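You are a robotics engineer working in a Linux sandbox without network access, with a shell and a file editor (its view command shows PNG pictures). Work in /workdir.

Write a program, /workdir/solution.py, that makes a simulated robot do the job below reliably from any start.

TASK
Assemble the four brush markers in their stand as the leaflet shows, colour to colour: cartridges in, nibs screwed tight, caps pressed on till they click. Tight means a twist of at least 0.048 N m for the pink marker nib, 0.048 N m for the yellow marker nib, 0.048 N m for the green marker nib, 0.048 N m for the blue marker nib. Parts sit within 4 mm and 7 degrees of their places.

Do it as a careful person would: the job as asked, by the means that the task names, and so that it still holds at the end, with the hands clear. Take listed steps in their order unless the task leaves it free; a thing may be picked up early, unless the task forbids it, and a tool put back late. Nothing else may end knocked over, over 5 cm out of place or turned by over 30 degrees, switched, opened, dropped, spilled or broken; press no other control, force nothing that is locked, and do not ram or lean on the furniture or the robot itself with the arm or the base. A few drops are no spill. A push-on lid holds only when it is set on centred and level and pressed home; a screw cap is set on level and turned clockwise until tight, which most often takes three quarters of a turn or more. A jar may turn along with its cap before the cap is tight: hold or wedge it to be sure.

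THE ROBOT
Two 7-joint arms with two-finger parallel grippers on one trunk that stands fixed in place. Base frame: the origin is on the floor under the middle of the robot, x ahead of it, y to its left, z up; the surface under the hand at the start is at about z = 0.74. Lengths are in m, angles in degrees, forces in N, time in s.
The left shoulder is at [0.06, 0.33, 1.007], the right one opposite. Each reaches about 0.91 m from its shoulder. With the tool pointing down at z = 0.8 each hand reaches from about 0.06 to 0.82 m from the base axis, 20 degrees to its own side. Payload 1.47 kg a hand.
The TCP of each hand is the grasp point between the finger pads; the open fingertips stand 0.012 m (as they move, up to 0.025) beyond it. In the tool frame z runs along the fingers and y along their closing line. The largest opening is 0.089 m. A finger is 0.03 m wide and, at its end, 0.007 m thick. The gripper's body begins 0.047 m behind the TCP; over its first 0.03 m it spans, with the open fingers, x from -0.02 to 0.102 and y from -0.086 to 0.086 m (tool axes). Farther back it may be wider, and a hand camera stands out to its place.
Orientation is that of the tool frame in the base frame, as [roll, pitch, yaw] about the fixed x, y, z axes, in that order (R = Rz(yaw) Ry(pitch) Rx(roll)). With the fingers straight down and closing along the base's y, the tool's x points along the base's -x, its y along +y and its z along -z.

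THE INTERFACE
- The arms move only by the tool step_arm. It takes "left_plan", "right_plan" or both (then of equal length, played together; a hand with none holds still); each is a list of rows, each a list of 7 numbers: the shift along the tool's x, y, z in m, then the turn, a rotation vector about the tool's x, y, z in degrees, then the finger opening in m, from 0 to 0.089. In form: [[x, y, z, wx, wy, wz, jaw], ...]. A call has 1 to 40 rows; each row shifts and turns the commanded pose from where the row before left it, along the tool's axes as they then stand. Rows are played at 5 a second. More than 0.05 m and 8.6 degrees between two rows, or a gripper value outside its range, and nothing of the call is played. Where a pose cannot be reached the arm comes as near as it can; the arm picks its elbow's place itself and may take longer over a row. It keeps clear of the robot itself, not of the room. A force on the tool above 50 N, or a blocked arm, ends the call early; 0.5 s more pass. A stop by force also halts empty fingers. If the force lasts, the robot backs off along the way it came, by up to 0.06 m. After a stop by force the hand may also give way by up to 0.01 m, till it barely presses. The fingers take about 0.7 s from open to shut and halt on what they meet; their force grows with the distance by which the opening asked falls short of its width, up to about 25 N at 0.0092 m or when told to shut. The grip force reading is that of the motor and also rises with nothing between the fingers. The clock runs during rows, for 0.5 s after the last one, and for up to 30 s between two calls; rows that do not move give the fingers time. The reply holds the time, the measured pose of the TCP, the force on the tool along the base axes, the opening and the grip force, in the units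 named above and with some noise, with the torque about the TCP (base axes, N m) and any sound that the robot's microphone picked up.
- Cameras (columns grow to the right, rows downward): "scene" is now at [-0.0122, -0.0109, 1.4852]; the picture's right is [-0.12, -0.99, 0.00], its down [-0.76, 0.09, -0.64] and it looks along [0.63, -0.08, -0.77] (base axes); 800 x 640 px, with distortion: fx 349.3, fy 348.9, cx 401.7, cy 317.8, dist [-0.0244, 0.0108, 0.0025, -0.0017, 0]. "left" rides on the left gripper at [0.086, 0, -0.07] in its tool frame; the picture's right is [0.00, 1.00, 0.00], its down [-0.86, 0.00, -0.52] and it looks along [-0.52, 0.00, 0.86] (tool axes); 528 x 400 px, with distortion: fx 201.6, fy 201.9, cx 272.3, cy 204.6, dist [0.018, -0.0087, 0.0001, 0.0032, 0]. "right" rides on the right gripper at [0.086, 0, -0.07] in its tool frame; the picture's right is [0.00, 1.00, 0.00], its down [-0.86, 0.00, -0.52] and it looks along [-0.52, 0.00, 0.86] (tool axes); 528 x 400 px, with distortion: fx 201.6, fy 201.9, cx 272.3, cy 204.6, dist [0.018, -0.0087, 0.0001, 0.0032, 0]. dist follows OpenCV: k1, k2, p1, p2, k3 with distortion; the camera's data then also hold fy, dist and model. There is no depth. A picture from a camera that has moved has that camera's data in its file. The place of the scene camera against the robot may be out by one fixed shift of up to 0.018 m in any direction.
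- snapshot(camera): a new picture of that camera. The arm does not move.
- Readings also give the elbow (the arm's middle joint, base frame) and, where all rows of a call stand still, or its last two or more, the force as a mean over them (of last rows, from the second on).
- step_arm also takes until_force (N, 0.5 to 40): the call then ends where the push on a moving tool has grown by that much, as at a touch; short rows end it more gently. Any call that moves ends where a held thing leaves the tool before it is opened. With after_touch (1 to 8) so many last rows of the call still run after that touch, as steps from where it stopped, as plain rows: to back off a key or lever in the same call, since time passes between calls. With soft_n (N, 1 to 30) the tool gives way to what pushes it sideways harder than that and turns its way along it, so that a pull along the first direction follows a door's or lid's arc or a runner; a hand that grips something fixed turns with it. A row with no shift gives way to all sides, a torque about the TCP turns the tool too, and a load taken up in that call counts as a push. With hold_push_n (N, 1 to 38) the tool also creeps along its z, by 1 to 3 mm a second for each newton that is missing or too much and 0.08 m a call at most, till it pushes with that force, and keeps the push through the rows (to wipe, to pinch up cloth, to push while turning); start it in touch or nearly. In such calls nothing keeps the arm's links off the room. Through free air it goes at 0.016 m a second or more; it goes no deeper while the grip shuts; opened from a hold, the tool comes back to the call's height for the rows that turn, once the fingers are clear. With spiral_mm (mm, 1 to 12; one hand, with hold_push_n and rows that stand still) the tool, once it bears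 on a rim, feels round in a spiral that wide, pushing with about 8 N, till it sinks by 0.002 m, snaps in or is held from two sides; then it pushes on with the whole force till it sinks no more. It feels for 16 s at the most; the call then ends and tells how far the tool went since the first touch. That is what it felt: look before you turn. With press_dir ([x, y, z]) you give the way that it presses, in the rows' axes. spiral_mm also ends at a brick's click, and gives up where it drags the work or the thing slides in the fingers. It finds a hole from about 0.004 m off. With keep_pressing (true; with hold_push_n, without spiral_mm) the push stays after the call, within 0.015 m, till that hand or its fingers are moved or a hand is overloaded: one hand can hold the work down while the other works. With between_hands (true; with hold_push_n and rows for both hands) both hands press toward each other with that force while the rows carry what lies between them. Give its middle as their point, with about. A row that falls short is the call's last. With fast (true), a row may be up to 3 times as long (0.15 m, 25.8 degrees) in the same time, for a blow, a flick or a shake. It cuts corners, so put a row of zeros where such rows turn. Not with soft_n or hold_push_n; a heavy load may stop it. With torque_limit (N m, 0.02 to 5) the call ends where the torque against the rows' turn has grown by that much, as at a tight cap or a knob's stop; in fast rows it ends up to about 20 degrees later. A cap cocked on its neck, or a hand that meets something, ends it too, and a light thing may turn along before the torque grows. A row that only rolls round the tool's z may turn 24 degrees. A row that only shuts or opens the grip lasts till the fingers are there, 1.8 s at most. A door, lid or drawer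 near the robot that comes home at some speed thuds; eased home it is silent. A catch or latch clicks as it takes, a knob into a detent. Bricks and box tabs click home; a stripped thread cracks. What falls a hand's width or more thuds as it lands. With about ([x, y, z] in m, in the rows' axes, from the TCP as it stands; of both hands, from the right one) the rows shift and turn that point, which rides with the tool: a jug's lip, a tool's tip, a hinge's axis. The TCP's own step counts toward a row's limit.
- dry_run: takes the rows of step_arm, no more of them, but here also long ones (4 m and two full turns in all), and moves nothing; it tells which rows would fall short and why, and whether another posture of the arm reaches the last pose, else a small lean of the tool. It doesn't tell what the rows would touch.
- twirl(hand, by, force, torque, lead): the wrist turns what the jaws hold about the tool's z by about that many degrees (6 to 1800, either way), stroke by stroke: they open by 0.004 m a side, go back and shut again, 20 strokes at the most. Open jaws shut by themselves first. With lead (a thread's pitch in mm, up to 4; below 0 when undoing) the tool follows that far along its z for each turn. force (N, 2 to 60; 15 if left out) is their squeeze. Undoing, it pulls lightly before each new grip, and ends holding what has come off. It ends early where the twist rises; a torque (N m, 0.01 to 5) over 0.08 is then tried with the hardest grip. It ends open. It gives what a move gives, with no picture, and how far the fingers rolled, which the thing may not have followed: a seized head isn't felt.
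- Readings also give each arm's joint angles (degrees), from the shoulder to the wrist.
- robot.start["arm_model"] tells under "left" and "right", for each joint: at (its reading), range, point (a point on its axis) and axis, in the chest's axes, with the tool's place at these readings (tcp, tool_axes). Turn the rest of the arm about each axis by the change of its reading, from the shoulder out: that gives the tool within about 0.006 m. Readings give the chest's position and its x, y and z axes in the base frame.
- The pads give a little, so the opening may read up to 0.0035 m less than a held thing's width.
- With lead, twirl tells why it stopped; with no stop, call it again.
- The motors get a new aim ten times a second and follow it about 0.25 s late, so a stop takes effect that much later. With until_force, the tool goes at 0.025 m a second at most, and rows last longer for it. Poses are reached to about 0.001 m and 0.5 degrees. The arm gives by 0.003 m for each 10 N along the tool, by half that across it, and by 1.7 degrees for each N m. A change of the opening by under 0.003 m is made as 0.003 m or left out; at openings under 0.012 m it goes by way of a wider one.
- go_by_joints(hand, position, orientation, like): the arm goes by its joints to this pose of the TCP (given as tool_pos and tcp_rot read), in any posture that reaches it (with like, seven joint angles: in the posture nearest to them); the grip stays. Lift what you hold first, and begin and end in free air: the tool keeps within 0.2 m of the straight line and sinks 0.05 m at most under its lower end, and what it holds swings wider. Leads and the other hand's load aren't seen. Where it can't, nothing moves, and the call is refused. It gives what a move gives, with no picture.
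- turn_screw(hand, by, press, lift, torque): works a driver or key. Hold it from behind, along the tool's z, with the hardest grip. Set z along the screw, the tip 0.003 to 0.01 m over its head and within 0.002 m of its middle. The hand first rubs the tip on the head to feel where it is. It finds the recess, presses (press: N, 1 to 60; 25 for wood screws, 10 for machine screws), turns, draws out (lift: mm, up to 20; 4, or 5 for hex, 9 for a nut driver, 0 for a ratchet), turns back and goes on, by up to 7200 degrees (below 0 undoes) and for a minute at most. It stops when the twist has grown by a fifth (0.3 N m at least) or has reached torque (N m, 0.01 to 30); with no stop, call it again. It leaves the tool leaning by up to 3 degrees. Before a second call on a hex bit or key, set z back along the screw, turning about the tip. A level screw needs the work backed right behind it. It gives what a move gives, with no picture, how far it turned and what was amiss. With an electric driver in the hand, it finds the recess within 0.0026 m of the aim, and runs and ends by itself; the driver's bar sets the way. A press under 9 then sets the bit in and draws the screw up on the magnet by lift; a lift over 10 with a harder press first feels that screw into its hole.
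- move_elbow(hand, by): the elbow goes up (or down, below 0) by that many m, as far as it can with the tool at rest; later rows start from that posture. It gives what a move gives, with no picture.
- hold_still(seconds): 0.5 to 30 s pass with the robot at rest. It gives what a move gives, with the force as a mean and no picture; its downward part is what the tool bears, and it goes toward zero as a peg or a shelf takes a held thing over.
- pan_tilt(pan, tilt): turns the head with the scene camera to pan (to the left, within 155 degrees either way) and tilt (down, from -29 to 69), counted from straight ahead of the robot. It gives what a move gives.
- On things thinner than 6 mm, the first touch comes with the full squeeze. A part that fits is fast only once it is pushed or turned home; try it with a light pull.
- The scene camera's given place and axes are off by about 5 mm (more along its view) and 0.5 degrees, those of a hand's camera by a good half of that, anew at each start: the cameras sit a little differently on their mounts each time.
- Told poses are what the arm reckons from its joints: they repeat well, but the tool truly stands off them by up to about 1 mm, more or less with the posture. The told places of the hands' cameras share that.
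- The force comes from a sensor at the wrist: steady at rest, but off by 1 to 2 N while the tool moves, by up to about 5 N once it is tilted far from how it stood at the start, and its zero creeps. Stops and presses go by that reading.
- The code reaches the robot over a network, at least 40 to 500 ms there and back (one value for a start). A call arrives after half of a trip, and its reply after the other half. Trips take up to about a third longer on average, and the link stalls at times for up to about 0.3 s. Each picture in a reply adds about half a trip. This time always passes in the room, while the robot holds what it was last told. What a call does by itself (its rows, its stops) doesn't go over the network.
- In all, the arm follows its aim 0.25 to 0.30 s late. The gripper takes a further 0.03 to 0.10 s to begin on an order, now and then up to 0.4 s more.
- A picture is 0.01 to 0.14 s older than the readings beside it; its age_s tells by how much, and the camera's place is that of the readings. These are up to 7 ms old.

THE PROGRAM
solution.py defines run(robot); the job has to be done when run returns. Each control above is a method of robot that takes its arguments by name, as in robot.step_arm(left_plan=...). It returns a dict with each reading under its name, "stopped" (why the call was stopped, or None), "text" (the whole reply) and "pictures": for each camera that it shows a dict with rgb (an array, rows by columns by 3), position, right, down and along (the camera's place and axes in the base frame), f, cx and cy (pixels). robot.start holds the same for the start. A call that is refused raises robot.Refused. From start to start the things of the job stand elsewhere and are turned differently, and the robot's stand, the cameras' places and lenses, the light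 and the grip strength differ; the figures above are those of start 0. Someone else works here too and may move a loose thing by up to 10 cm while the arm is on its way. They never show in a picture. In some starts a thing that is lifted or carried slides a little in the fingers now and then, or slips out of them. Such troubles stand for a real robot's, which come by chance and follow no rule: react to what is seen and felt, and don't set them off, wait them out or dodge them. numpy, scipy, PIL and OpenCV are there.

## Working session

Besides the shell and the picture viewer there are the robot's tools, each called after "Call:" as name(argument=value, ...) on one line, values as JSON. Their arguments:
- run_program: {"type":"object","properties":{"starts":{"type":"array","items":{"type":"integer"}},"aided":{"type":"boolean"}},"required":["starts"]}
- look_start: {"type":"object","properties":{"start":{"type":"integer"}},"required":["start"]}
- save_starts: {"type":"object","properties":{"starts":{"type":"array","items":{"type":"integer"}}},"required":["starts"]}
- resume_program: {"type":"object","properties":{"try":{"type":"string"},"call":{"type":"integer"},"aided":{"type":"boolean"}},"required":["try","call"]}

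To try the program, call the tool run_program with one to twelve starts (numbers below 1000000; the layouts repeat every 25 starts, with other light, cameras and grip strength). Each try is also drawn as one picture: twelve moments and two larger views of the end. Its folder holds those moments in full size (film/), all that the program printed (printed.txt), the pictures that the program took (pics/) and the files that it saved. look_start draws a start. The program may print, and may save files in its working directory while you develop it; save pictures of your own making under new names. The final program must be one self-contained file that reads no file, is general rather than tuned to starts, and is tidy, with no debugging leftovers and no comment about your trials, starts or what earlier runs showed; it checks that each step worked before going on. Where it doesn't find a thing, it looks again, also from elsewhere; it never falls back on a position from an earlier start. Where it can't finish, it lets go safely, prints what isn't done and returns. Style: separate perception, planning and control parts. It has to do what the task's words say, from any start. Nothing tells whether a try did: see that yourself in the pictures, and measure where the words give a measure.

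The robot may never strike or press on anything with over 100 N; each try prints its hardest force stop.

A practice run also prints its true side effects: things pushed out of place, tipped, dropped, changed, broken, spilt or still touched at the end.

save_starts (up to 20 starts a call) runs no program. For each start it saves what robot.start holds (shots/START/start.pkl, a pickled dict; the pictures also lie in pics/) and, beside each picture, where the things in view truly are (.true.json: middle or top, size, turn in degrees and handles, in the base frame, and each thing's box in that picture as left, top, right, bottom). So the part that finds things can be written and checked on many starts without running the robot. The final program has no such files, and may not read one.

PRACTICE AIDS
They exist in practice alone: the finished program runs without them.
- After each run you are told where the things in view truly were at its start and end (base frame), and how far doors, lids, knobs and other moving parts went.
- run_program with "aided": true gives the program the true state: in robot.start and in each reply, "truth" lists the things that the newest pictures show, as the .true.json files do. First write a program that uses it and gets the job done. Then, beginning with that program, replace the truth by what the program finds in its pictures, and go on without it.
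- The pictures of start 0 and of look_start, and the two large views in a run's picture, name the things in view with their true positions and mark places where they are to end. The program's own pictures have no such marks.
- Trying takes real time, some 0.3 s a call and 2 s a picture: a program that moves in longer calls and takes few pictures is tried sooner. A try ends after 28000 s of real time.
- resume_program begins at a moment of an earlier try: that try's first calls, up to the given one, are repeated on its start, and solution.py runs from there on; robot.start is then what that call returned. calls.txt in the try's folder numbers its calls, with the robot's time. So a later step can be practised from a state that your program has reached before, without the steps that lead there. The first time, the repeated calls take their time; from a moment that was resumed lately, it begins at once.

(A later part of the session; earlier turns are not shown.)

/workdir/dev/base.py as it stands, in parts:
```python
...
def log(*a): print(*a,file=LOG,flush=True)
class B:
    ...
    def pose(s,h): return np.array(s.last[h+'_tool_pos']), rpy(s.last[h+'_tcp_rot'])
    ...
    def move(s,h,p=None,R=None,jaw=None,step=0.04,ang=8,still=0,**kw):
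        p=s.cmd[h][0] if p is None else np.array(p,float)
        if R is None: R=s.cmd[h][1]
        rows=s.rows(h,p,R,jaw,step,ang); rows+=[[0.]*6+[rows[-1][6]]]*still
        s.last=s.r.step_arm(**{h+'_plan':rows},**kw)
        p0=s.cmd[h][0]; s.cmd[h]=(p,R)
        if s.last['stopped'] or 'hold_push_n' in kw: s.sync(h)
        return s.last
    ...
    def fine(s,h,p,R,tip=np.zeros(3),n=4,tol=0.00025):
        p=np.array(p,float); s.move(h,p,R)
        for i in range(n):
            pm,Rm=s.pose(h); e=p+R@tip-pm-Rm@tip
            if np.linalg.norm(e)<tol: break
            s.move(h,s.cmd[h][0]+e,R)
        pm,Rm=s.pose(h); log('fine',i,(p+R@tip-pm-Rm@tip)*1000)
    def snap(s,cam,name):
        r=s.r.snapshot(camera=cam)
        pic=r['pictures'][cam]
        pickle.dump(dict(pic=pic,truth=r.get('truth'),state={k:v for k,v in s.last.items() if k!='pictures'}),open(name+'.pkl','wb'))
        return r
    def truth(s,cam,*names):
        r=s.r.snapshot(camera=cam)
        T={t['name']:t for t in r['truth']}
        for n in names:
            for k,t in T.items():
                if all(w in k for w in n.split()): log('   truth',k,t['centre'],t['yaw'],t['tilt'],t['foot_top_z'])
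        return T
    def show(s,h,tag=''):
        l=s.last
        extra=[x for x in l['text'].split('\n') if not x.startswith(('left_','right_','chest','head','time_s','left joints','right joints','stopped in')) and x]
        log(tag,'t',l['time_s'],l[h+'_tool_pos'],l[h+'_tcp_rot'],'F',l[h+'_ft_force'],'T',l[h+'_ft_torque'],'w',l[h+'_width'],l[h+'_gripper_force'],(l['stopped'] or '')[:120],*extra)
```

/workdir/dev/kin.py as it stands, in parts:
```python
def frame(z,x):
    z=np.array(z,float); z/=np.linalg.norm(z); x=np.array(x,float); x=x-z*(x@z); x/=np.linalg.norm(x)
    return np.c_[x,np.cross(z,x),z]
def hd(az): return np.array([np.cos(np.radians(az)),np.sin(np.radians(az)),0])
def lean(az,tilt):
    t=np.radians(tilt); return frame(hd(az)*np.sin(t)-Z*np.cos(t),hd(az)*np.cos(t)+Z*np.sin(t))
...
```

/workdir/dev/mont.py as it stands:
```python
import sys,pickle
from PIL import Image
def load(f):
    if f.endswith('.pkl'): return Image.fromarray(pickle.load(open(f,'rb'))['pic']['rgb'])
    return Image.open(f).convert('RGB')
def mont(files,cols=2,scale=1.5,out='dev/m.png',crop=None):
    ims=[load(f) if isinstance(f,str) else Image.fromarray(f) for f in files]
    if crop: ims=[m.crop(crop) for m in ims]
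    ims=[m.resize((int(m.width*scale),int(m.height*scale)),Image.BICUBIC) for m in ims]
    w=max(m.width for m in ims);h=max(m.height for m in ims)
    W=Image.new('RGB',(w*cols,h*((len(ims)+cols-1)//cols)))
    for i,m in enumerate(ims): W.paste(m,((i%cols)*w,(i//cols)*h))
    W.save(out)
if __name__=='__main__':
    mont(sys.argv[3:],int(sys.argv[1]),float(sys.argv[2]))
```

View /workdir/dev/m2.png

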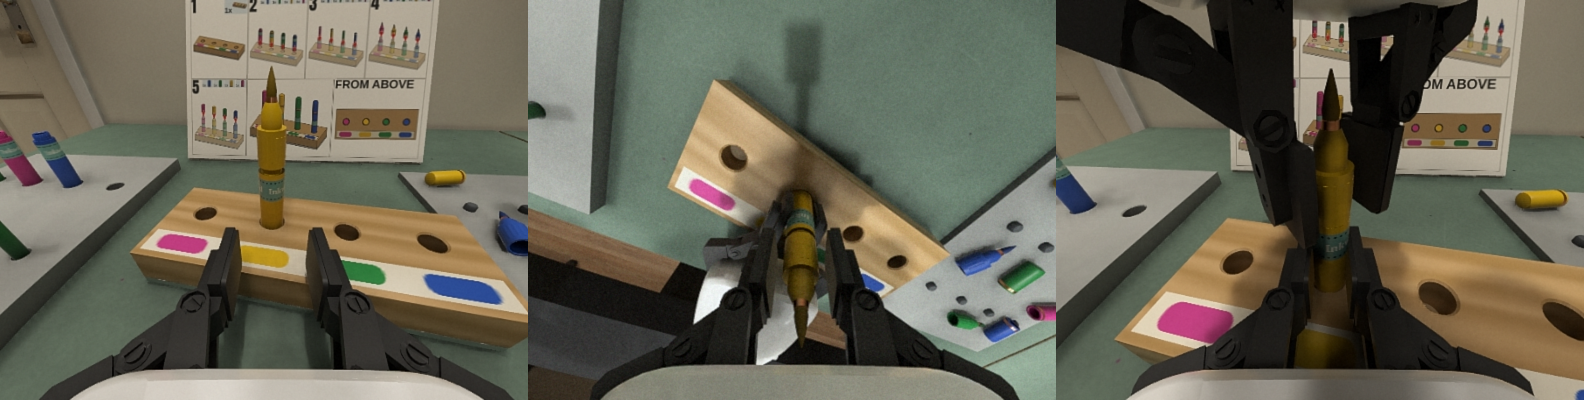

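```bash
cd /workdir
cat dev/base.py dev/kin.py dev/st0.py > solution.py; cat >> solution.py <<'E'
def run(robot):
    b=B(robot); h='right'; g='left'
    hole=np.array([.5335,-.049,0])
    def J(h): log('   q',b.last[h+'_joint angles'],b.last[h+'_elbow'])
    T=b.truth(h); T.update(b.truth(g)); T.update(b.truth('scene')); log([t for n,t in T.items() if 'leaf' in n or 'board' in n])
    b.move(h,hole+0.98*Z); b.move(h,[0.6,-0.3,0.98])
    b.move(g,jaw=0.04); b.move(g,b.cmd[g][0]-0.06*b.cmd[g][1][:,2]); b.move(g,b.cmd[g][0]+0.15*Z); b.move(g,[0.45,0.2,1.0],lean(0,30))
    th=np.radians(82); a=hd(96)
    R=frame(-np.cos(th)*a-np.sin(th)*Z,a); c=np.array([.667,-.275,.759])
    base=c-0.0215*a
    tcp=base+0.029*a+0.0185*Z
    b.move(h,tcp+0.1*Z,R,0.035); b.move(h,tcp+0.02*Z); b.snap(h,'c0')
    b.move(h,tcp,step=0.004,until_force=3); b.show(h,'down')
    b.move(h,jaw=0); b.show(h,'shut'); b.snap(h,'c1'); T=b.truth(h,'yellow cap')
    p,Rm=b.pose(h); at=Rm.T@a; bt=Rm.T@(np.array(T['yellow marker cap']['centre'])-0.0215*a-p); bt[1]=0; log('in hand',at,bt*1000)
    b.move(h,tcp+0.2*Z); b.move(h,[0.55,-0.2,1.0],lean(-20,10)); J(h); b.move(h,[0.53,-0.1,1.0],lean(-20,50)); J(h)
    R2=lean(-20,82)
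    b.move(h,hole+0.95*Z-R2@bt,R2); J(h)
    b.fine(h,hole+0.892*Z-R2@bt,R2,bt); b.show(h); J(h); b.snap(h,'c2')
    b.move(h,b.cmd[h][0]-0.045*Z,step=0.002,until_force=2); b.show(h,'touch');  b.truth(h,'yellow cap','yellow nib')
    for f in (5,10,15,20,25):
        b.move(h,b.cmd[h][0]-0.015*Z,step=0.001,until_force=f); b.show(h,'push %d'%f);  b.truth(h,'yellow cap')
        if 'click' in b.last['text']: log(b.last['text'][-200:],b.last.keys()); break
    b.snap(h,'c3')
    b.move(h,b.cmd[h][0]+0.006*Z,step=0.001,until_force=2); b.show(h,'pull');  b.truth(h,'yellow')
    b.move(h,jaw=0.035); b.move(h,b.cmd[h][0]-0.06*R2[:,2]); b.snap(h,'c4'); b.truth(h,'yellow')
E
```

```text
(no output)
```

Call:
resume_program(try="runs/009_start0", call=173, aided=true)

```text
start 0: the program ran to its end; ended at 338 s after 45 calls; force stops 0; side effects: none; picture: runs/011_start0/film.png
truly, at the start (base frame, m): marker stand middle [0.522, -0.08, 0.759], turned -96.0 degrees; pink marker barrel middle [0.608, 0.285, 0.785], turned -90.0 degrees; pink ink cartridge middle [0.493, 0.225, 0.775], turned -90.0 degrees; yellow marker barrel middle [0.608, 0.165, 0.785], turned -90.0 degrees; yellow ink cartridge middle [0.493, 0.285, 0.775], turned -90.0 degrees; green marker barrel middle [0.608, 0.345, 0.785], turned -90.0 degrees; green ink cartridge middle [0.493, 0.165, 0.775], turned -90.0 degrees; blue marker barrel middle [0.608, 0.225, 0.785], turned -90.0 degrees; blue ink cartridge middle [0.493, 0.345, 0.775], turned -90.0 degrees; pink marker nib middle [0.64, -0.439, 0.759], turned 115.0 degrees; pink marker cap middle [0.54, -0.454, 0.759], turned 120.0 degrees; yellow marker nib middle [0.688, -0.333, 0.759], turned 179.0 degrees; yellow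 marker cap middle [0.667, -0.275, 0.759], turned -84.0 degrees; green marker nib middle [0.468, -0.378, 0.759], turned -82.0 degrees; green marker cap middle [0.565, -0.346, 0.759], turned -170.0 degrees; blue marker nib middle [0.566, -0.28, 0.759], turned -29.0 degrees
truly, at the end (base frame, m): marker stand middle [0.522, -0.08, 0.759], turned -96.0 degrees; pink marker barrel middle [0.608, 0.285, 0.785], turned -90.0 degrees; pink ink cartridge middle [0.493, 0.225, 0.775], turned -90.0 degrees; yellow marker barrel middle [0.533, -0.049, 0.793], turned -115.0 degrees; green ink cartridge middle [0.493, 0.165, 0.775], turned -90.0 degrees; blue marker barrel middle [0.608, 0.225, 0.785], turned -90.0 degrees; blue ink cartridge middle [0.493, 0.345, 0.775], turned -90.0 degrees; pink marker nib middle [0.64, -0.439, 0.759], turned 115.0 degrees; pink marker cap middle [0.54, -0.454, 0.759], turned 120.0 degrees; yellow marker nib middle [0.533, -0.049, 0.858], turned -155.0 degrees; yellow marker cap middle [0.533, -0.049, 0.876], turned 162.0 degrees; green marker nib middle [0.468, -0.378, 0.759], turned -84.0 degrees; green marker cap middle [0.565, -0.346, 0.759], turned -170.0 degrees; blue marker nib middle [0.566, -0.28, 0.759], turned -31.0 degrees; blue marker cap middle [0.477, -0.437, 0.759], turned -3.0 degrees; barrel board middle [0.553, 0.255, 0.75], turned -90.0 degrees
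```

```bash
cd /workdir; D=$(ls -d runs/* | tail -1); cat $D/log.txt | cut -c1-700 | sed 's/yellow marker//; s/the force on the tool changed by as much as was asked; the commanded pose now lies on//'; python3 dev/mont.py 3 1.0 $D/{c1,c2,c4}.pkl
```

```text
[{'name': 'brush marker leaflet', 'centre': [0.84, -0.081, 0.873], 'size': [0.42, 0.193, 0.265], 'yaw': -88.0, 'tilt': 0, 'foot_top_z': [0.74, 1.005]}]
down t 297.8 [0.6662, -0.2674, 0.777] [179.8, 8.1, 95.9] F [0.1, -0.2, 0.1] T [0.03, 0.01, 0.02] w 0.0343 0.1 
shut t 299.1 [0.6661, -0.2674, 0.7768] [179.9, 8.1, 95.9] F [0.2, -0.2, 0.2] T [0.04, 0.02, 0.02] w 0.0195 25.0 
   truth  cap [0.667, -0.275, 0.759] 19.0 90 [0.749, 0.769]
in hand [ 0.99 -0.   -0.14] [-26.35   0.    21.73]
   q [10.7, -0.1, 6.5, 113.9, -7.0, 58.2, 40.0] [0.1099, -0.315, 1.2998]
   q [15.0, -5.1, 22.7, 129.6, -63.5, 44.2, 101.9] [0.076, -0.3049, 1.3031]
   q [25.9, 12.9, 31.8, 129.2, -99.4, 80.6, 139.6] [0.1458, -0.2578, 1.283]
fine 3 [0.55 0.3  0.52]
 t 312.5 [0.5161, -0.0434, 0.9206] [-178.1, -82.0, -21.6] F [0.3, 0.0, 0.4] T [-0.03, 0.03, 0.02] w 0.0195 24.9 
   q [27.9, 21.9, 30.2, 128.7, -103.1, 84.9, 146.4] [0.182, -0.2359, 1.2621]
touch t 317.5 [0.5171, -0.0425, 0.8844] [-178.1, -82.0, -21.6] F [0.2, -0.2, 1.2] T [-0.03, 0.03, 0.03] w 0.0195 25.1 stopped in row 21 (right hand):  th
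   truth  cap [0.534, -0.049, 0.877] 161.0 0 [0.855, 0.898]
   truth  nib [0.534, -0.049, 0.858] -156.0 0 [0.828, 0.887]
push 5 t 319.3 [0.5176, -0.0424, 0.8844] [-178.1, -82.1, -21.7] F [0.2, -0.1, 2.1] T [-0.03, 0.03, 0.03] w 0.0195 24.5 stopped in row 5 (right hand):  the
   truth  cap [0.534, -0.049, 0.877] 161.0 0 [0.855, 0.898]
push 10 t 321.7 [0.5174, -0.0427, 0.8833] [-178.4, -82.1, -21.5] F [0.3, -0.6, 2.2] T [-0.07, 0.04, 0.03] w 0.0195 24.6 stopped in row 8 (right hand):  the heard: snap
   truth  cap [0.534, -0.049, 0.876] 161.0 0 [0.854, 0.897]
push 15 t 324.7 [0.5174, -0.0425, 0.8832] [-178.0, -82.3, -22.0] F [0.3, -0.2, 2.7] T [0.0, 0.04, 0.06] w 0.0195 25.1 stopped in row 11 (right hand):  th
   truth  cap [0.534, -0.049, 0.876] 161.0 0 [0.854, 0.897]
push 20 t 328.6 [0.5181, -0.0432, 0.8827] [-176.2, -82.8, -24.1] F [1.6, -0.2, 1.7] T [-0.06, -0.17, 0.03] w 0.0195 24.6 stopped in row 16 (right hand):  th
   truth  cap [0.534, -0.05, 0.876] 161.0 1 [0.854, 0.897]
push 25 t 332.6 [0.5193, -0.0415, 0.8818] [-175.0, -83.5, -25.1] F [-1.6, -2.7, 25.8] T [-0.43, -0.15, -0.04] w 0.0195 25.2 
   truth  cap [0.536, -0.048, 0.875] 162.0 1 [0.854, 0.897]
pull t 334.9 [0.5191, -0.0423, 0.8819] [-176.2, -83.1, -23.7] F [0.7, -1.5, 14.6] T [-0.27, -0.26, 0.02] w 0.0195 24.8 
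   truth  barrel [0.534, -0.049, 0.793] -115.0 1 [0.752, 0.835]
   truth  nib [0.535, -0.049, 0.857] -155.0 1 [0.828, 0.887]
   truth  cap [0.536, -0.049, 0.875] 162.0 1 [0.854, 0.897]
   truth  barrel [0.533, -0.049, 0.793] -115.0 0 [0.752, 0.835]
   truth  nib [0.533, -0.049, 0.858] -155.0 0 [0.828, 0.887]
   truth  cap [0.533, -0.049, 0.876] 162.0 0 [0.854, 0.897]
```

View /workdir/dev/m.png

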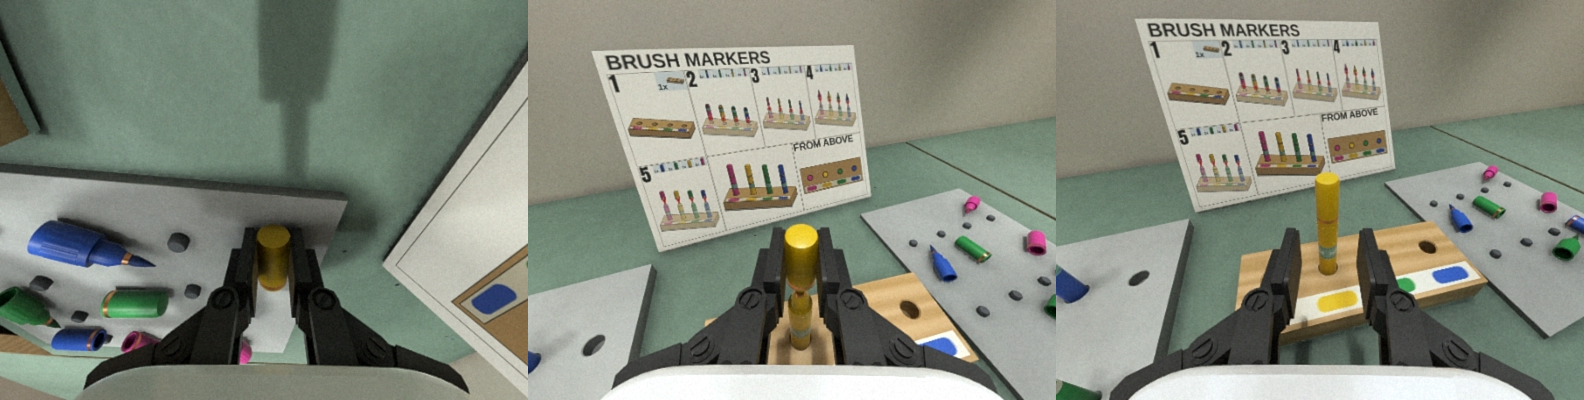

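```bash
cd /workdir
for d in runs/00[5-9]* runs/01*; do echo $d $(stat -c '%y' $d/solution.py $d/log.txt $d/film.png | cut -c12-19) $(tail -1 $d/calls.txt); done
cat > dev/t.py <<'E'
import pickle,json,glob,numpy as np
from scipy.spatial.transform import Rotation as Rot
np.set_printoptions(precision=3,suppress=True,linewidth=200)
for s in range(0,25):
    d=pickle.load(open(f'shots/{s}/start.pkl','rb')); T={}
    for f in glob.glob(f'shots/{s}/pics/*.true.json'):
        for t in json.load(open(f))['things']: T[t['name']]=t
    if s%3==0:
      for h in ('left',):
        p=d['pictures'][h]; R=Rot.from_euler('xyz',d[h+'_tcp_rot'],degrees=True).as_matrix()
        q=d['pictures']['scene']
        print(s,h,R.T@(p['position']-d[h+'_tool_pos'])*1000,R.T@p['along'],p['f'],p['cx'],p['cy'],p['rgb'].shape[:2],p['dist'],'| scene',q['position'],q['f'])
    x=[(n,t['centre'],t['yaw'],t['size']) for n,t in T.items() if 'leaf' in n or 'board' in n]
    if x: print(s,x,T['yellow marker barrel']['centre'])
E
python3 dev/t.py
```

```text
runs/005_start0 10:45:05 10:47:31 00:00:00 96 110.1 s snapshot
runs/006_start0 10:51:46 10:54:38 00:00:00 112 133.2 s snapshot
runs/007_start0 10:56:30 10:57:49 00:00:00 142 163.7 s snapshot
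runs/008_start0 10:58:41 11:00:46 00:00:00 184 217.6 s snapshot
runs/009_start0 11:02:47 11:06:23 00:00:00 173 280.9 s snapshot
runs/010_start0 11:07:23 11:12:31 00:00:00 225 342.8 s step_arm
runs/011_start0 11:13:49 11:15:03 00:00:00 218 338.2 s snapshot
0 left [ 86.602  -0.275 -70.101] [-0.517  0.001  0.856] 201.6 272.3 204.6 (400, 528) [ 0.018 -0.009  0.     0.003  0.   ] | scene [-0.012 -0.011  1.485] 349.3
3 left [ 86.6   0.1 -70.1] [-0.517  0.002  0.856] 201.6 272.3 204.6 (400, 528) [ 0.018 -0.009  0.     0.003  0.   ] | scene [-0.009 -0.01   1.489] 411.0
6 left [ 85.6  -0.1 -70.1] [-0.519 -0.001  0.855] 201.6 272.3 204.6 (400, 528) [ 0.018 -0.009  0.     0.003  0.   ] | scene [-0.016  0.011  1.481] 329.1
9 left [ 86.401  -0.449 -70.1  ] [-0.518 -0.001  0.855] 201.6 272.3 204.6 (400, 528) [ 0.018 -0.009  0.     0.003  0.   ] | scene [-0.014 -0.001  1.482] 344.5
12 left [ 86.278  -0.522 -69.95 ] [-0.517  0.002  0.856] 201.6 272.3 204.6 (400, 528) [ 0.018 -0.009  0.     0.003  0.   ] | scene [-0.009 -0.005  1.488] 362.9
15 left [ 85.9    0.35 -70.  ] [-0.517  0.001  0.856] 201.6 272.3 204.6 (400, 528) [ 0.018 -0.009  0.     0.003  0.   ] | scene [-0.009  0.001  1.489] 369.7
18 left [ 86.7     0.079 -69.6  ] [-0.517  0.001  0.856] 201.6 272.3 204.6 (400, 528) [ 0.018 -0.009  0.     0.003  0.   ] | scene [-0.009 -0.     1.488] 378.2
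21 left [ 86.    0.4 -69.8] [-0.517  0.     0.856] 201.6 272.3 204.6 (400, 528) [ 0.018 -0.009  0.     0.003  0.   ] | scene [-0.013 -0.011  1.485] 408.6
24 left [ 86.377   0.524 -69.95 ] [-0.517 -0.001  0.856] 201.6 272.3 204.6 (400, 528) [ 0.018 -0.009  0.     0.003  0.   ] | scene [ 0.    -0.009  1.504] 317.6
```

```bash
cd /workdir && ls && cat dev/base.py dev/kin.py dev/cam.py dev/mont.py
```

```text
dev
pics
runs
shots
solution.py
start0
import numpy as np, pickle, time
from scipy.spatial.transform import Rotation as Rot
def rpy(r): return Rot.from_euler('xyz', r, degrees=True).as_matrix()
def Rz(d): return Rot.from_euler('z', d, degrees=True).as_matrix()
def Ry(d): return Rot.from_euler('y', d, degrees=True).as_matrix()
def Rx(d): return Rot.from_euler('x', d, degrees=True).as_matrix()
DOWN = rpy([180,0,180]); Z=np.array([0,0,1.])
np.set_printoptions(precision=2,suppress=True,linewidth=200)
LOG=open('log.txt','w')
def log(*a): print(*a,file=LOG,flush=True)
class B:
    def __init__(s, robot):
        s.r=robot; s.last=robot.start; s.jaw={h:(s.last[h+'_width'] if s.last[h+'_gripper_force']<5 else 0.) for h in ('left','right')}
        s.cmd={h:s.pose(h) for h in ('left','right')}
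    def pose(s,h): return np.array(s.last[h+'_tool_pos']), rpy(s.last[h+'_tcp_rot'])
    def sync(s,h): s.cmd[h]=s.pose(h)
    def rows(s,h,p,R,jaw=None,step=0.04,ang=8):
        p0,R0=s.cmd[h]
        if jaw is not None: s.jaw[h]=jaw
        rv=Rot.from_matrix(R0.T@R).as_rotvec(degrees=True)
        n=max(1,int(np.ceil(max(np.linalg.norm(p-p0)/step,np.linalg.norm(rv)/ang))))
        out=[];Rc=R0
        for i in range(n):
            out.append([*(Rc.T@(p-p0)/n),*(rv/n),min(0.089,s.jaw[h])]); Rc=Rc@Rot.from_rotvec(rv/n,degrees=True).as_matrix()
        return [[float(x) for x in r] for r in out]
    def move(s,h,p=None,R=None,jaw=None,step=0.04,ang=8,still=0,**kw):
        p=s.cmd[h][0] if p is None else np.array(p,float)
        if R is None: R=s.cmd[h][1]
        rows=s.rows(h,p,R,jaw,step,ang); rows+=[[0.]*6+[rows[-1][6]]]*still
        s.last=s.r.step_arm(**{h+'_plan':rows},**kw)
        p0=s.cmd[h][0]; s.cmd[h]=(p,R)
        if s.last['stopped'] or 'hold_push_n' in kw: s.sync(h)
        return s.last
    def err(s,h):
        p,R=s.pose(h); pc,Rc=s.cmd[h]
        return np.r_[(p-pc)*1000,Rot.from_matrix(R@Rc.T).as_rotvec(degrees=True)]
    def fine(s,h,p,R,tip=np.zeros(3),n=4,tol=0.00025):
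        p=np.array(p,float); s.move(h,p,R)
        for i in range(n):
            pm,Rm=s.pose(h); e=p+R@tip-pm-Rm@tip
            if np.linalg.norm(e)<tol: break
            s.move(h,s.cmd[h][0]+e,R)
        pm,Rm=s.pose(h); log('fine',i,(p+R@tip-pm-Rm@tip)*1000)
    def snap(s,cam,name):
        r=s.r.snapshot(camera=cam)
        pic=r['pictures'][cam]
        pickle.dump(dict(pic=pic,truth=r.get('truth'),state={k:v for k,v in s.last.items() if k!='pictures'}),open(name+'.pkl','wb'))
        return r
    def truth(s,cam,*names):
        r=s.r.snapshot(camera=cam)
        T={t['name']:t for t in r['truth']}
        for n in names:
            for k,t in T.items():
                if all(w in k for w in n.split()): log('   truth',k,t['centre'],t['yaw'],t['tilt'],t['foot_top_z'])
        return T
    def show(s,h,tag=''):
        l=s.last
        extra=[x for x in l['text'].split('\n') if not x.startswith(('left_','right_','chest','head','time_s','left joints','right joints','stopped in')) and x]
        log(tag,'t',l['time_s'],l[h+'_tool_pos'],l[h+'_tcp_rot'],'F',l[h+'_ft_force'],'T',l[h+'_ft_torque'],'w',l[h+'_width'],l[h+'_gripper_force'],(l['stopped'] or '')[:120],*extra)
def frame(z,x):
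    z=np.array(z,float); z/=np.linalg.norm(z); x=np.array(x,float); x=x-z*(x@z); x/=np.linalg.norm(x)
    return np.c_[x,np.cross(z,x),z]
def hd(az): return np.array([np.cos(np.radians(az)),np.sin(np.radians(az)),0])
def lean(az,tilt):
    t=np.radians(tilt); return frame(hd(az)*np.sin(t)-Z*np.cos(t),hd(az)*np.cos(t)+Z*np.sin(t))
def axrot(a,t):
    K=np.array([[0,-a[2],a[1]],[a[2],0,-a[0]],[-a[1],a[0],0]]); return np.eye(3)+np.sin(t)*K+(1-np.cos(t))*K@K
class Kin:
    def __init__(s,start,h):
        m=start['arm_model'][h]; C=np.array(start['chest axes']).T; o=np.array(start['chest position'])
        s.at=np.radians(m['at']); s.lim=np.radians(m['range']); s.pt=np.array(m['point'])@C.T+o
        s.ax=np.array(m['axis'])@C.T; s.ax/=np.linalg.norm(s.ax,axis=1)[:,None]
        s.tcp=C@np.array(m['tcp'])+o; A=C@np.array(m['tool_axes']).T; s.R=frame(A[:,2],A[:,0])
    def fk(s,q):
        R=np.eye(3); t=np.zeros(3); P=np.zeros((7,3)); A=np.zeros((7,3))
        for i in range(7):
            P[i]=R@s.pt[i]+t; A[i]=R@s.ax[i]; T=axrot(A[i],q[i]-s.at[i]); R=T@R; t=T@(t-P[i])+P[i]
        return R@s.tcp+t,R@s.R,P,A
    def ik(s,p,R,q0,it=60):
        q=np.array(q0,float)
        for k in range(it):
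            pc,Rc,P,A=s.fk(q); e=np.r_[p-pc,0.2*Rot.from_matrix(R@Rc.T).as_rotvec()]
            if np.linalg.norm(e)<2e-4: return q
            J=np.r_[np.cross(A,pc-P).T,0.2*A.T]
            dq=J.T@np.linalg.solve(J@J.T+1e-4*np.eye(6),e); dq*=min(1,0.4/np.abs(dq).max())
            q=np.clip(q+dq,s.lim[:,0]+0.03,s.lim[:,1]-0.03)
        return None
    def solve(s,p,R,q7=0):
        d=p-s.pt[0]; az=np.arctan2(d[1],d[0])*s.ax[0][2]
        return s.ik(p,R,np.r_[az,np.radians([10,0,80,0,40,q7])])
def goj(b,robot,h,p,R,q7=0):
    k=Kin(robot.start if 'arm_model' in robot.start else START,h); q=k.solve(np.array(p,float),R,q7); log('goj',None if q is None else np.degrees(q))
    b.last=robot.go_by_joints(hand=h,position=[float(x) for x in p],orientation=Rot.from_matrix(R).as_euler('xyz',degrees=True).tolist(),like=np.degrees(q).tolist())
    b.cmd[h]=(np.array(p,float),R); log('   got',b.last[h+'_joint angles'],b.err(h))
import numpy as np, cv2, pickle
class Cam:
    def __init__(s,p):
        s.rgb=p['rgb']; s.o=np.array(p['position'],float)
        R=np.array([p['right'],p['down'],p['along']],float).T
        u,_,vt=np.linalg.svd(R); s.R=u@vt
        s.K=np.array([[p['f'],0,p['cx']],[0,p['fy'],p['cy']],[0,0,1]]); s.d=np.array(p['dist'],float)
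    def proj(s,P):
        P=np.asarray(P,float); q=(P.reshape(-1,3)-s.o)@s.R
        return cv2.projectPoints(q,np.zeros(3),np.zeros(3),s.K,s.d)[0].reshape(P.shape[:-1]+(2,))
    def ray(s,uv):
        n=cv2.undistortPoints(np.asarray(uv,float).reshape(-1,1,2),s.K,s.d).reshape(-1,2)
        return np.c_[n,np.ones(len(n))]@s.R.T
    def onz(s,uv,z):
        r=s.ray(uv); return s.o+r*((z-s.o[2])/r[:,2])[:,None]
    def plane(s,o,ex,ey,xr,yr,res):
        X,Y=np.meshgrid(np.arange(xr[0],xr[1],res),np.arange(yr[0],yr[1],res))
        P=np.array(o)+X[...,None]*np.array(ex)+Y[...,None]*np.array(ey)
        uv=s.proj(P).astype(np.float32)
        return cv2.remap(s.rgb,uv[...,0],uv[...,1],cv2.INTER_CUBIC)
def ld(f): return Cam(pickle.load(open(f,'rb'))['pic'])
def grid(im,res,xr,yr,step=0.005):
    im=im.copy()
    for x in np.arange(np.ceil(xr[0]/step),xr[1]/step):
        u=int(round((x*step-xr[0])/res)); 
        im[::4,min(u,im.shape[1]-1)]=(255,255,255) if x else (255,0,0)
        if x%2==0: cv2.putText(im,str(int(x*step*1000)),(u+1,10),0,0.35,(255,255,0),1)
    for y in np.arange(np.ceil(yr[0]/step),yr[1]/step):
        v=int(round((y*step-yr[0])/res)); im[min(v,im.shape[0]-1),::4]=(255,255,255) if y else (255,0,0)
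        if y%2==0: cv2.putText(im,str(int(y*step*1000)),(0,v-1),0,0.35,(255,255,0),1)
    return im
def side(c,p,a,xr=(-.04,.04),yr=(-.016,.016),res=0.0001):
    a=np.array(a,float); v=np.array(p)-c.o; n=np.cross(v,a); n/=np.linalg.norm(n)
    return grid(c.plane(p,a,n,xr,yr,res),res,xr,yr)
import sys,pickle
from PIL import Image
def load(f):
    if f.endswith('.pkl'): return Image.fromarray(pickle.load(open(f,'rb'))['pic']['rgb'])
    return Image.open(f).convert('RGB')
def mont(files,cols=2,scale=1.5,out='dev/m.png',crop=None):
    ims=[load(f) if isinstance(f,str) else Image.fromarray(f) for f in files]
    if crop: ims=[m.crop(crop) for m in ims]
    ims=[m.resize((int(m.width*scale),int(m.height*scale)),Image.BICUBIC) for m in ims]
    w=max(m.width for m in ims);h=max(m.height for m in ims)
    W=Image.new('RGB',(w*cols,h*((len(ims)+cols-1)//cols)))
    for i,m in enumerate(ims): W.paste(m,((i%cols)*w,(i//cols)*h))
    W.save(out)
if __name__=='__main__':
    mont(sys.argv[3:],int(sys.argv[1]),float(sys.argv[2]))
```

View /workdir/start0/pics/000_scene.png

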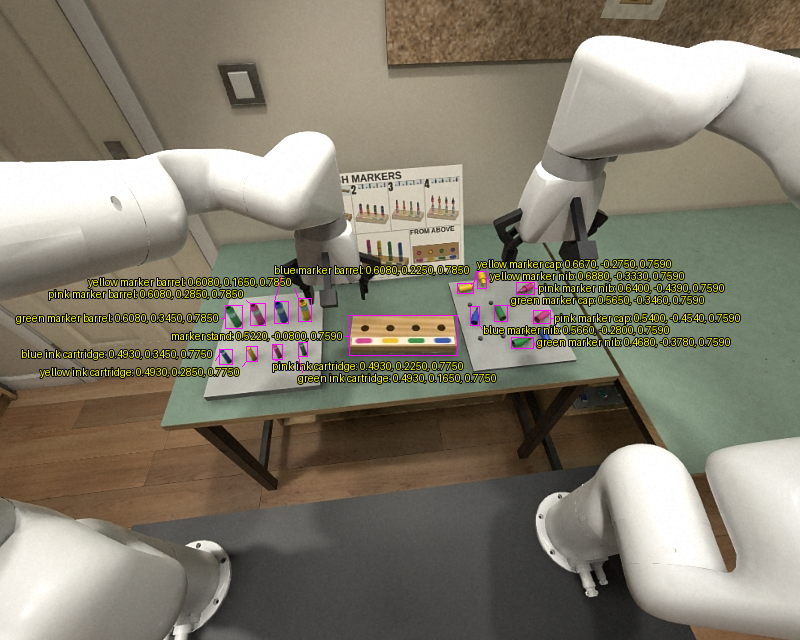

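```bash
cd /workdir && ls runs/003_start0 runs/005_start0 runs/007_start0 runs/011* | head -100; python3 dev/mont.py 3 1.0 runs/003_start0/r[1-6].pkl runs/003_start0/l[1-5].pkl; cat dev/st0.py | head -c 3000
```

```text
runs/003_start0:
calls.txt
film
film.png
l1.pkl
l2.pkl
l3.pkl
l4.pkl
l5.pkl
pics
printed.txt
r1.pkl
r2.pkl
r3.pkl
r4.pkl
r5.pkl
r6.pkl
s1.pkl
solution.py

runs/005_start0:
a1.pkl
a10.pkl
a2.pkl
a3.pkl
a4.pkl
a7.pkl
a8.pkl
a9.pkl
calls.txt
film
film.png
g1.pkl
g2.pkl
g3.pkl
g4.pkl
g5.pkl
log.txt
pics
printed.txt
solution.py

runs/007_start0:
calls.txt
film
film.png
log.txt
n10.pkl
n4.pkl
n5.pkl
n6.pkl
n7.pkl
n8.pkl
n9.pkl
pics
printed.txt
solution.py

runs/011_start0:
c0.pkl
c1.pkl
c2.pkl
c3.pkl
c4.pkl
calls.txt
film
film.png
log.txt
pics
printed.txt
solution.py
START={'arm_model': {'left': {'at': [26.66, 2.38, 8.23, 109.47, -0.4, 68.23, -144.77], 'range': [[-175.0, 175.0], [-116.0, 118.0], [-175.0, 175.0], [-3.0, 181.0], [-175.0, 175.0], [-95.0, 178.0], [-175.0, 175.0]], 'point': [[0.06, 0.33, 0.0], [0.06, 0.33, 0.0], [0.0709, 0.3245, 0.2927], [0.1139, 0.2945, 0.2906], [0.3982, 0.0959, 0.2352], [0.3982, 0.0959, 0.2352], [0.4604, 0.0524, 0.1381]], 'axis': [[0.0, 0.0, -1.0], [0.4487, 0.8937, 0.0], [-0.0371, 0.0186, -0.9991], [0.5719, 0.8203, -0.0059], [-0.7602, 0.5327, 0.3718], [0.5741, 0.8188, 0.0005], [0.0004, -0.001, 1.0]], 'slides': [False, False, False, False, False, False, False], 'tcp': [0.4603, 0.0526, -0.0117], 'tool_axes': [[-1.0, -0.0035, 0.0004], [-0.0035, 1.0, 0.001], [-0.0004, 0.001, -1.0]]}, 'right': {'at': [75.92, -43.24, -44.12, 117.6, -28.65, 95.63, -142.46], 'range': [[-175.0, 175.0], [-116.0, 118.0], [-175.0, 175.0], [-3.0, 181.0], [-175.0, 175.0], [-95.0, 178.0], [-175.0, 175.0]], 'point': [[0.06, -0.33, 0.0], [0.06, -0.33, 0.0], [0.0112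, -0.5247, 0.2135], [0.0533, -0.5069, 0.2393], [0.3407, -0.3324, 0.3406], [0.3407, -0.3324, 0.3406], [0.4009, -0.286, 0.2436]], 'axis': [[0.0, 0.0, 1.0], [-0.97, 0.2432, 0.0], [-0.1666, -0.6645, 0.7285], [-0.573, 0.6665, 0.4769], [0.7883, 0.6074, 0.0983], [-0.6103, 0.7921, -0.0003], [0.0003, -0.0002, -1.0]], 'slides': [False, False, False, False, False, False, False], 'tcp': [0.4009, -0.2861, 0.0938], 'tool_axes': [[-1.0, -0.0013, -0.0003], [-0.0013, 1.0, -0.0002], [0.0003, -0.0002, -1.0]]}}, 'chest axes': [[1.0, 0.0004, 0.0], [-0.0004, 1.0, 0.0], [0.0, 0.0, 1.0]], 'chest position': [0.0, 0.0002, 1.0071]}
```

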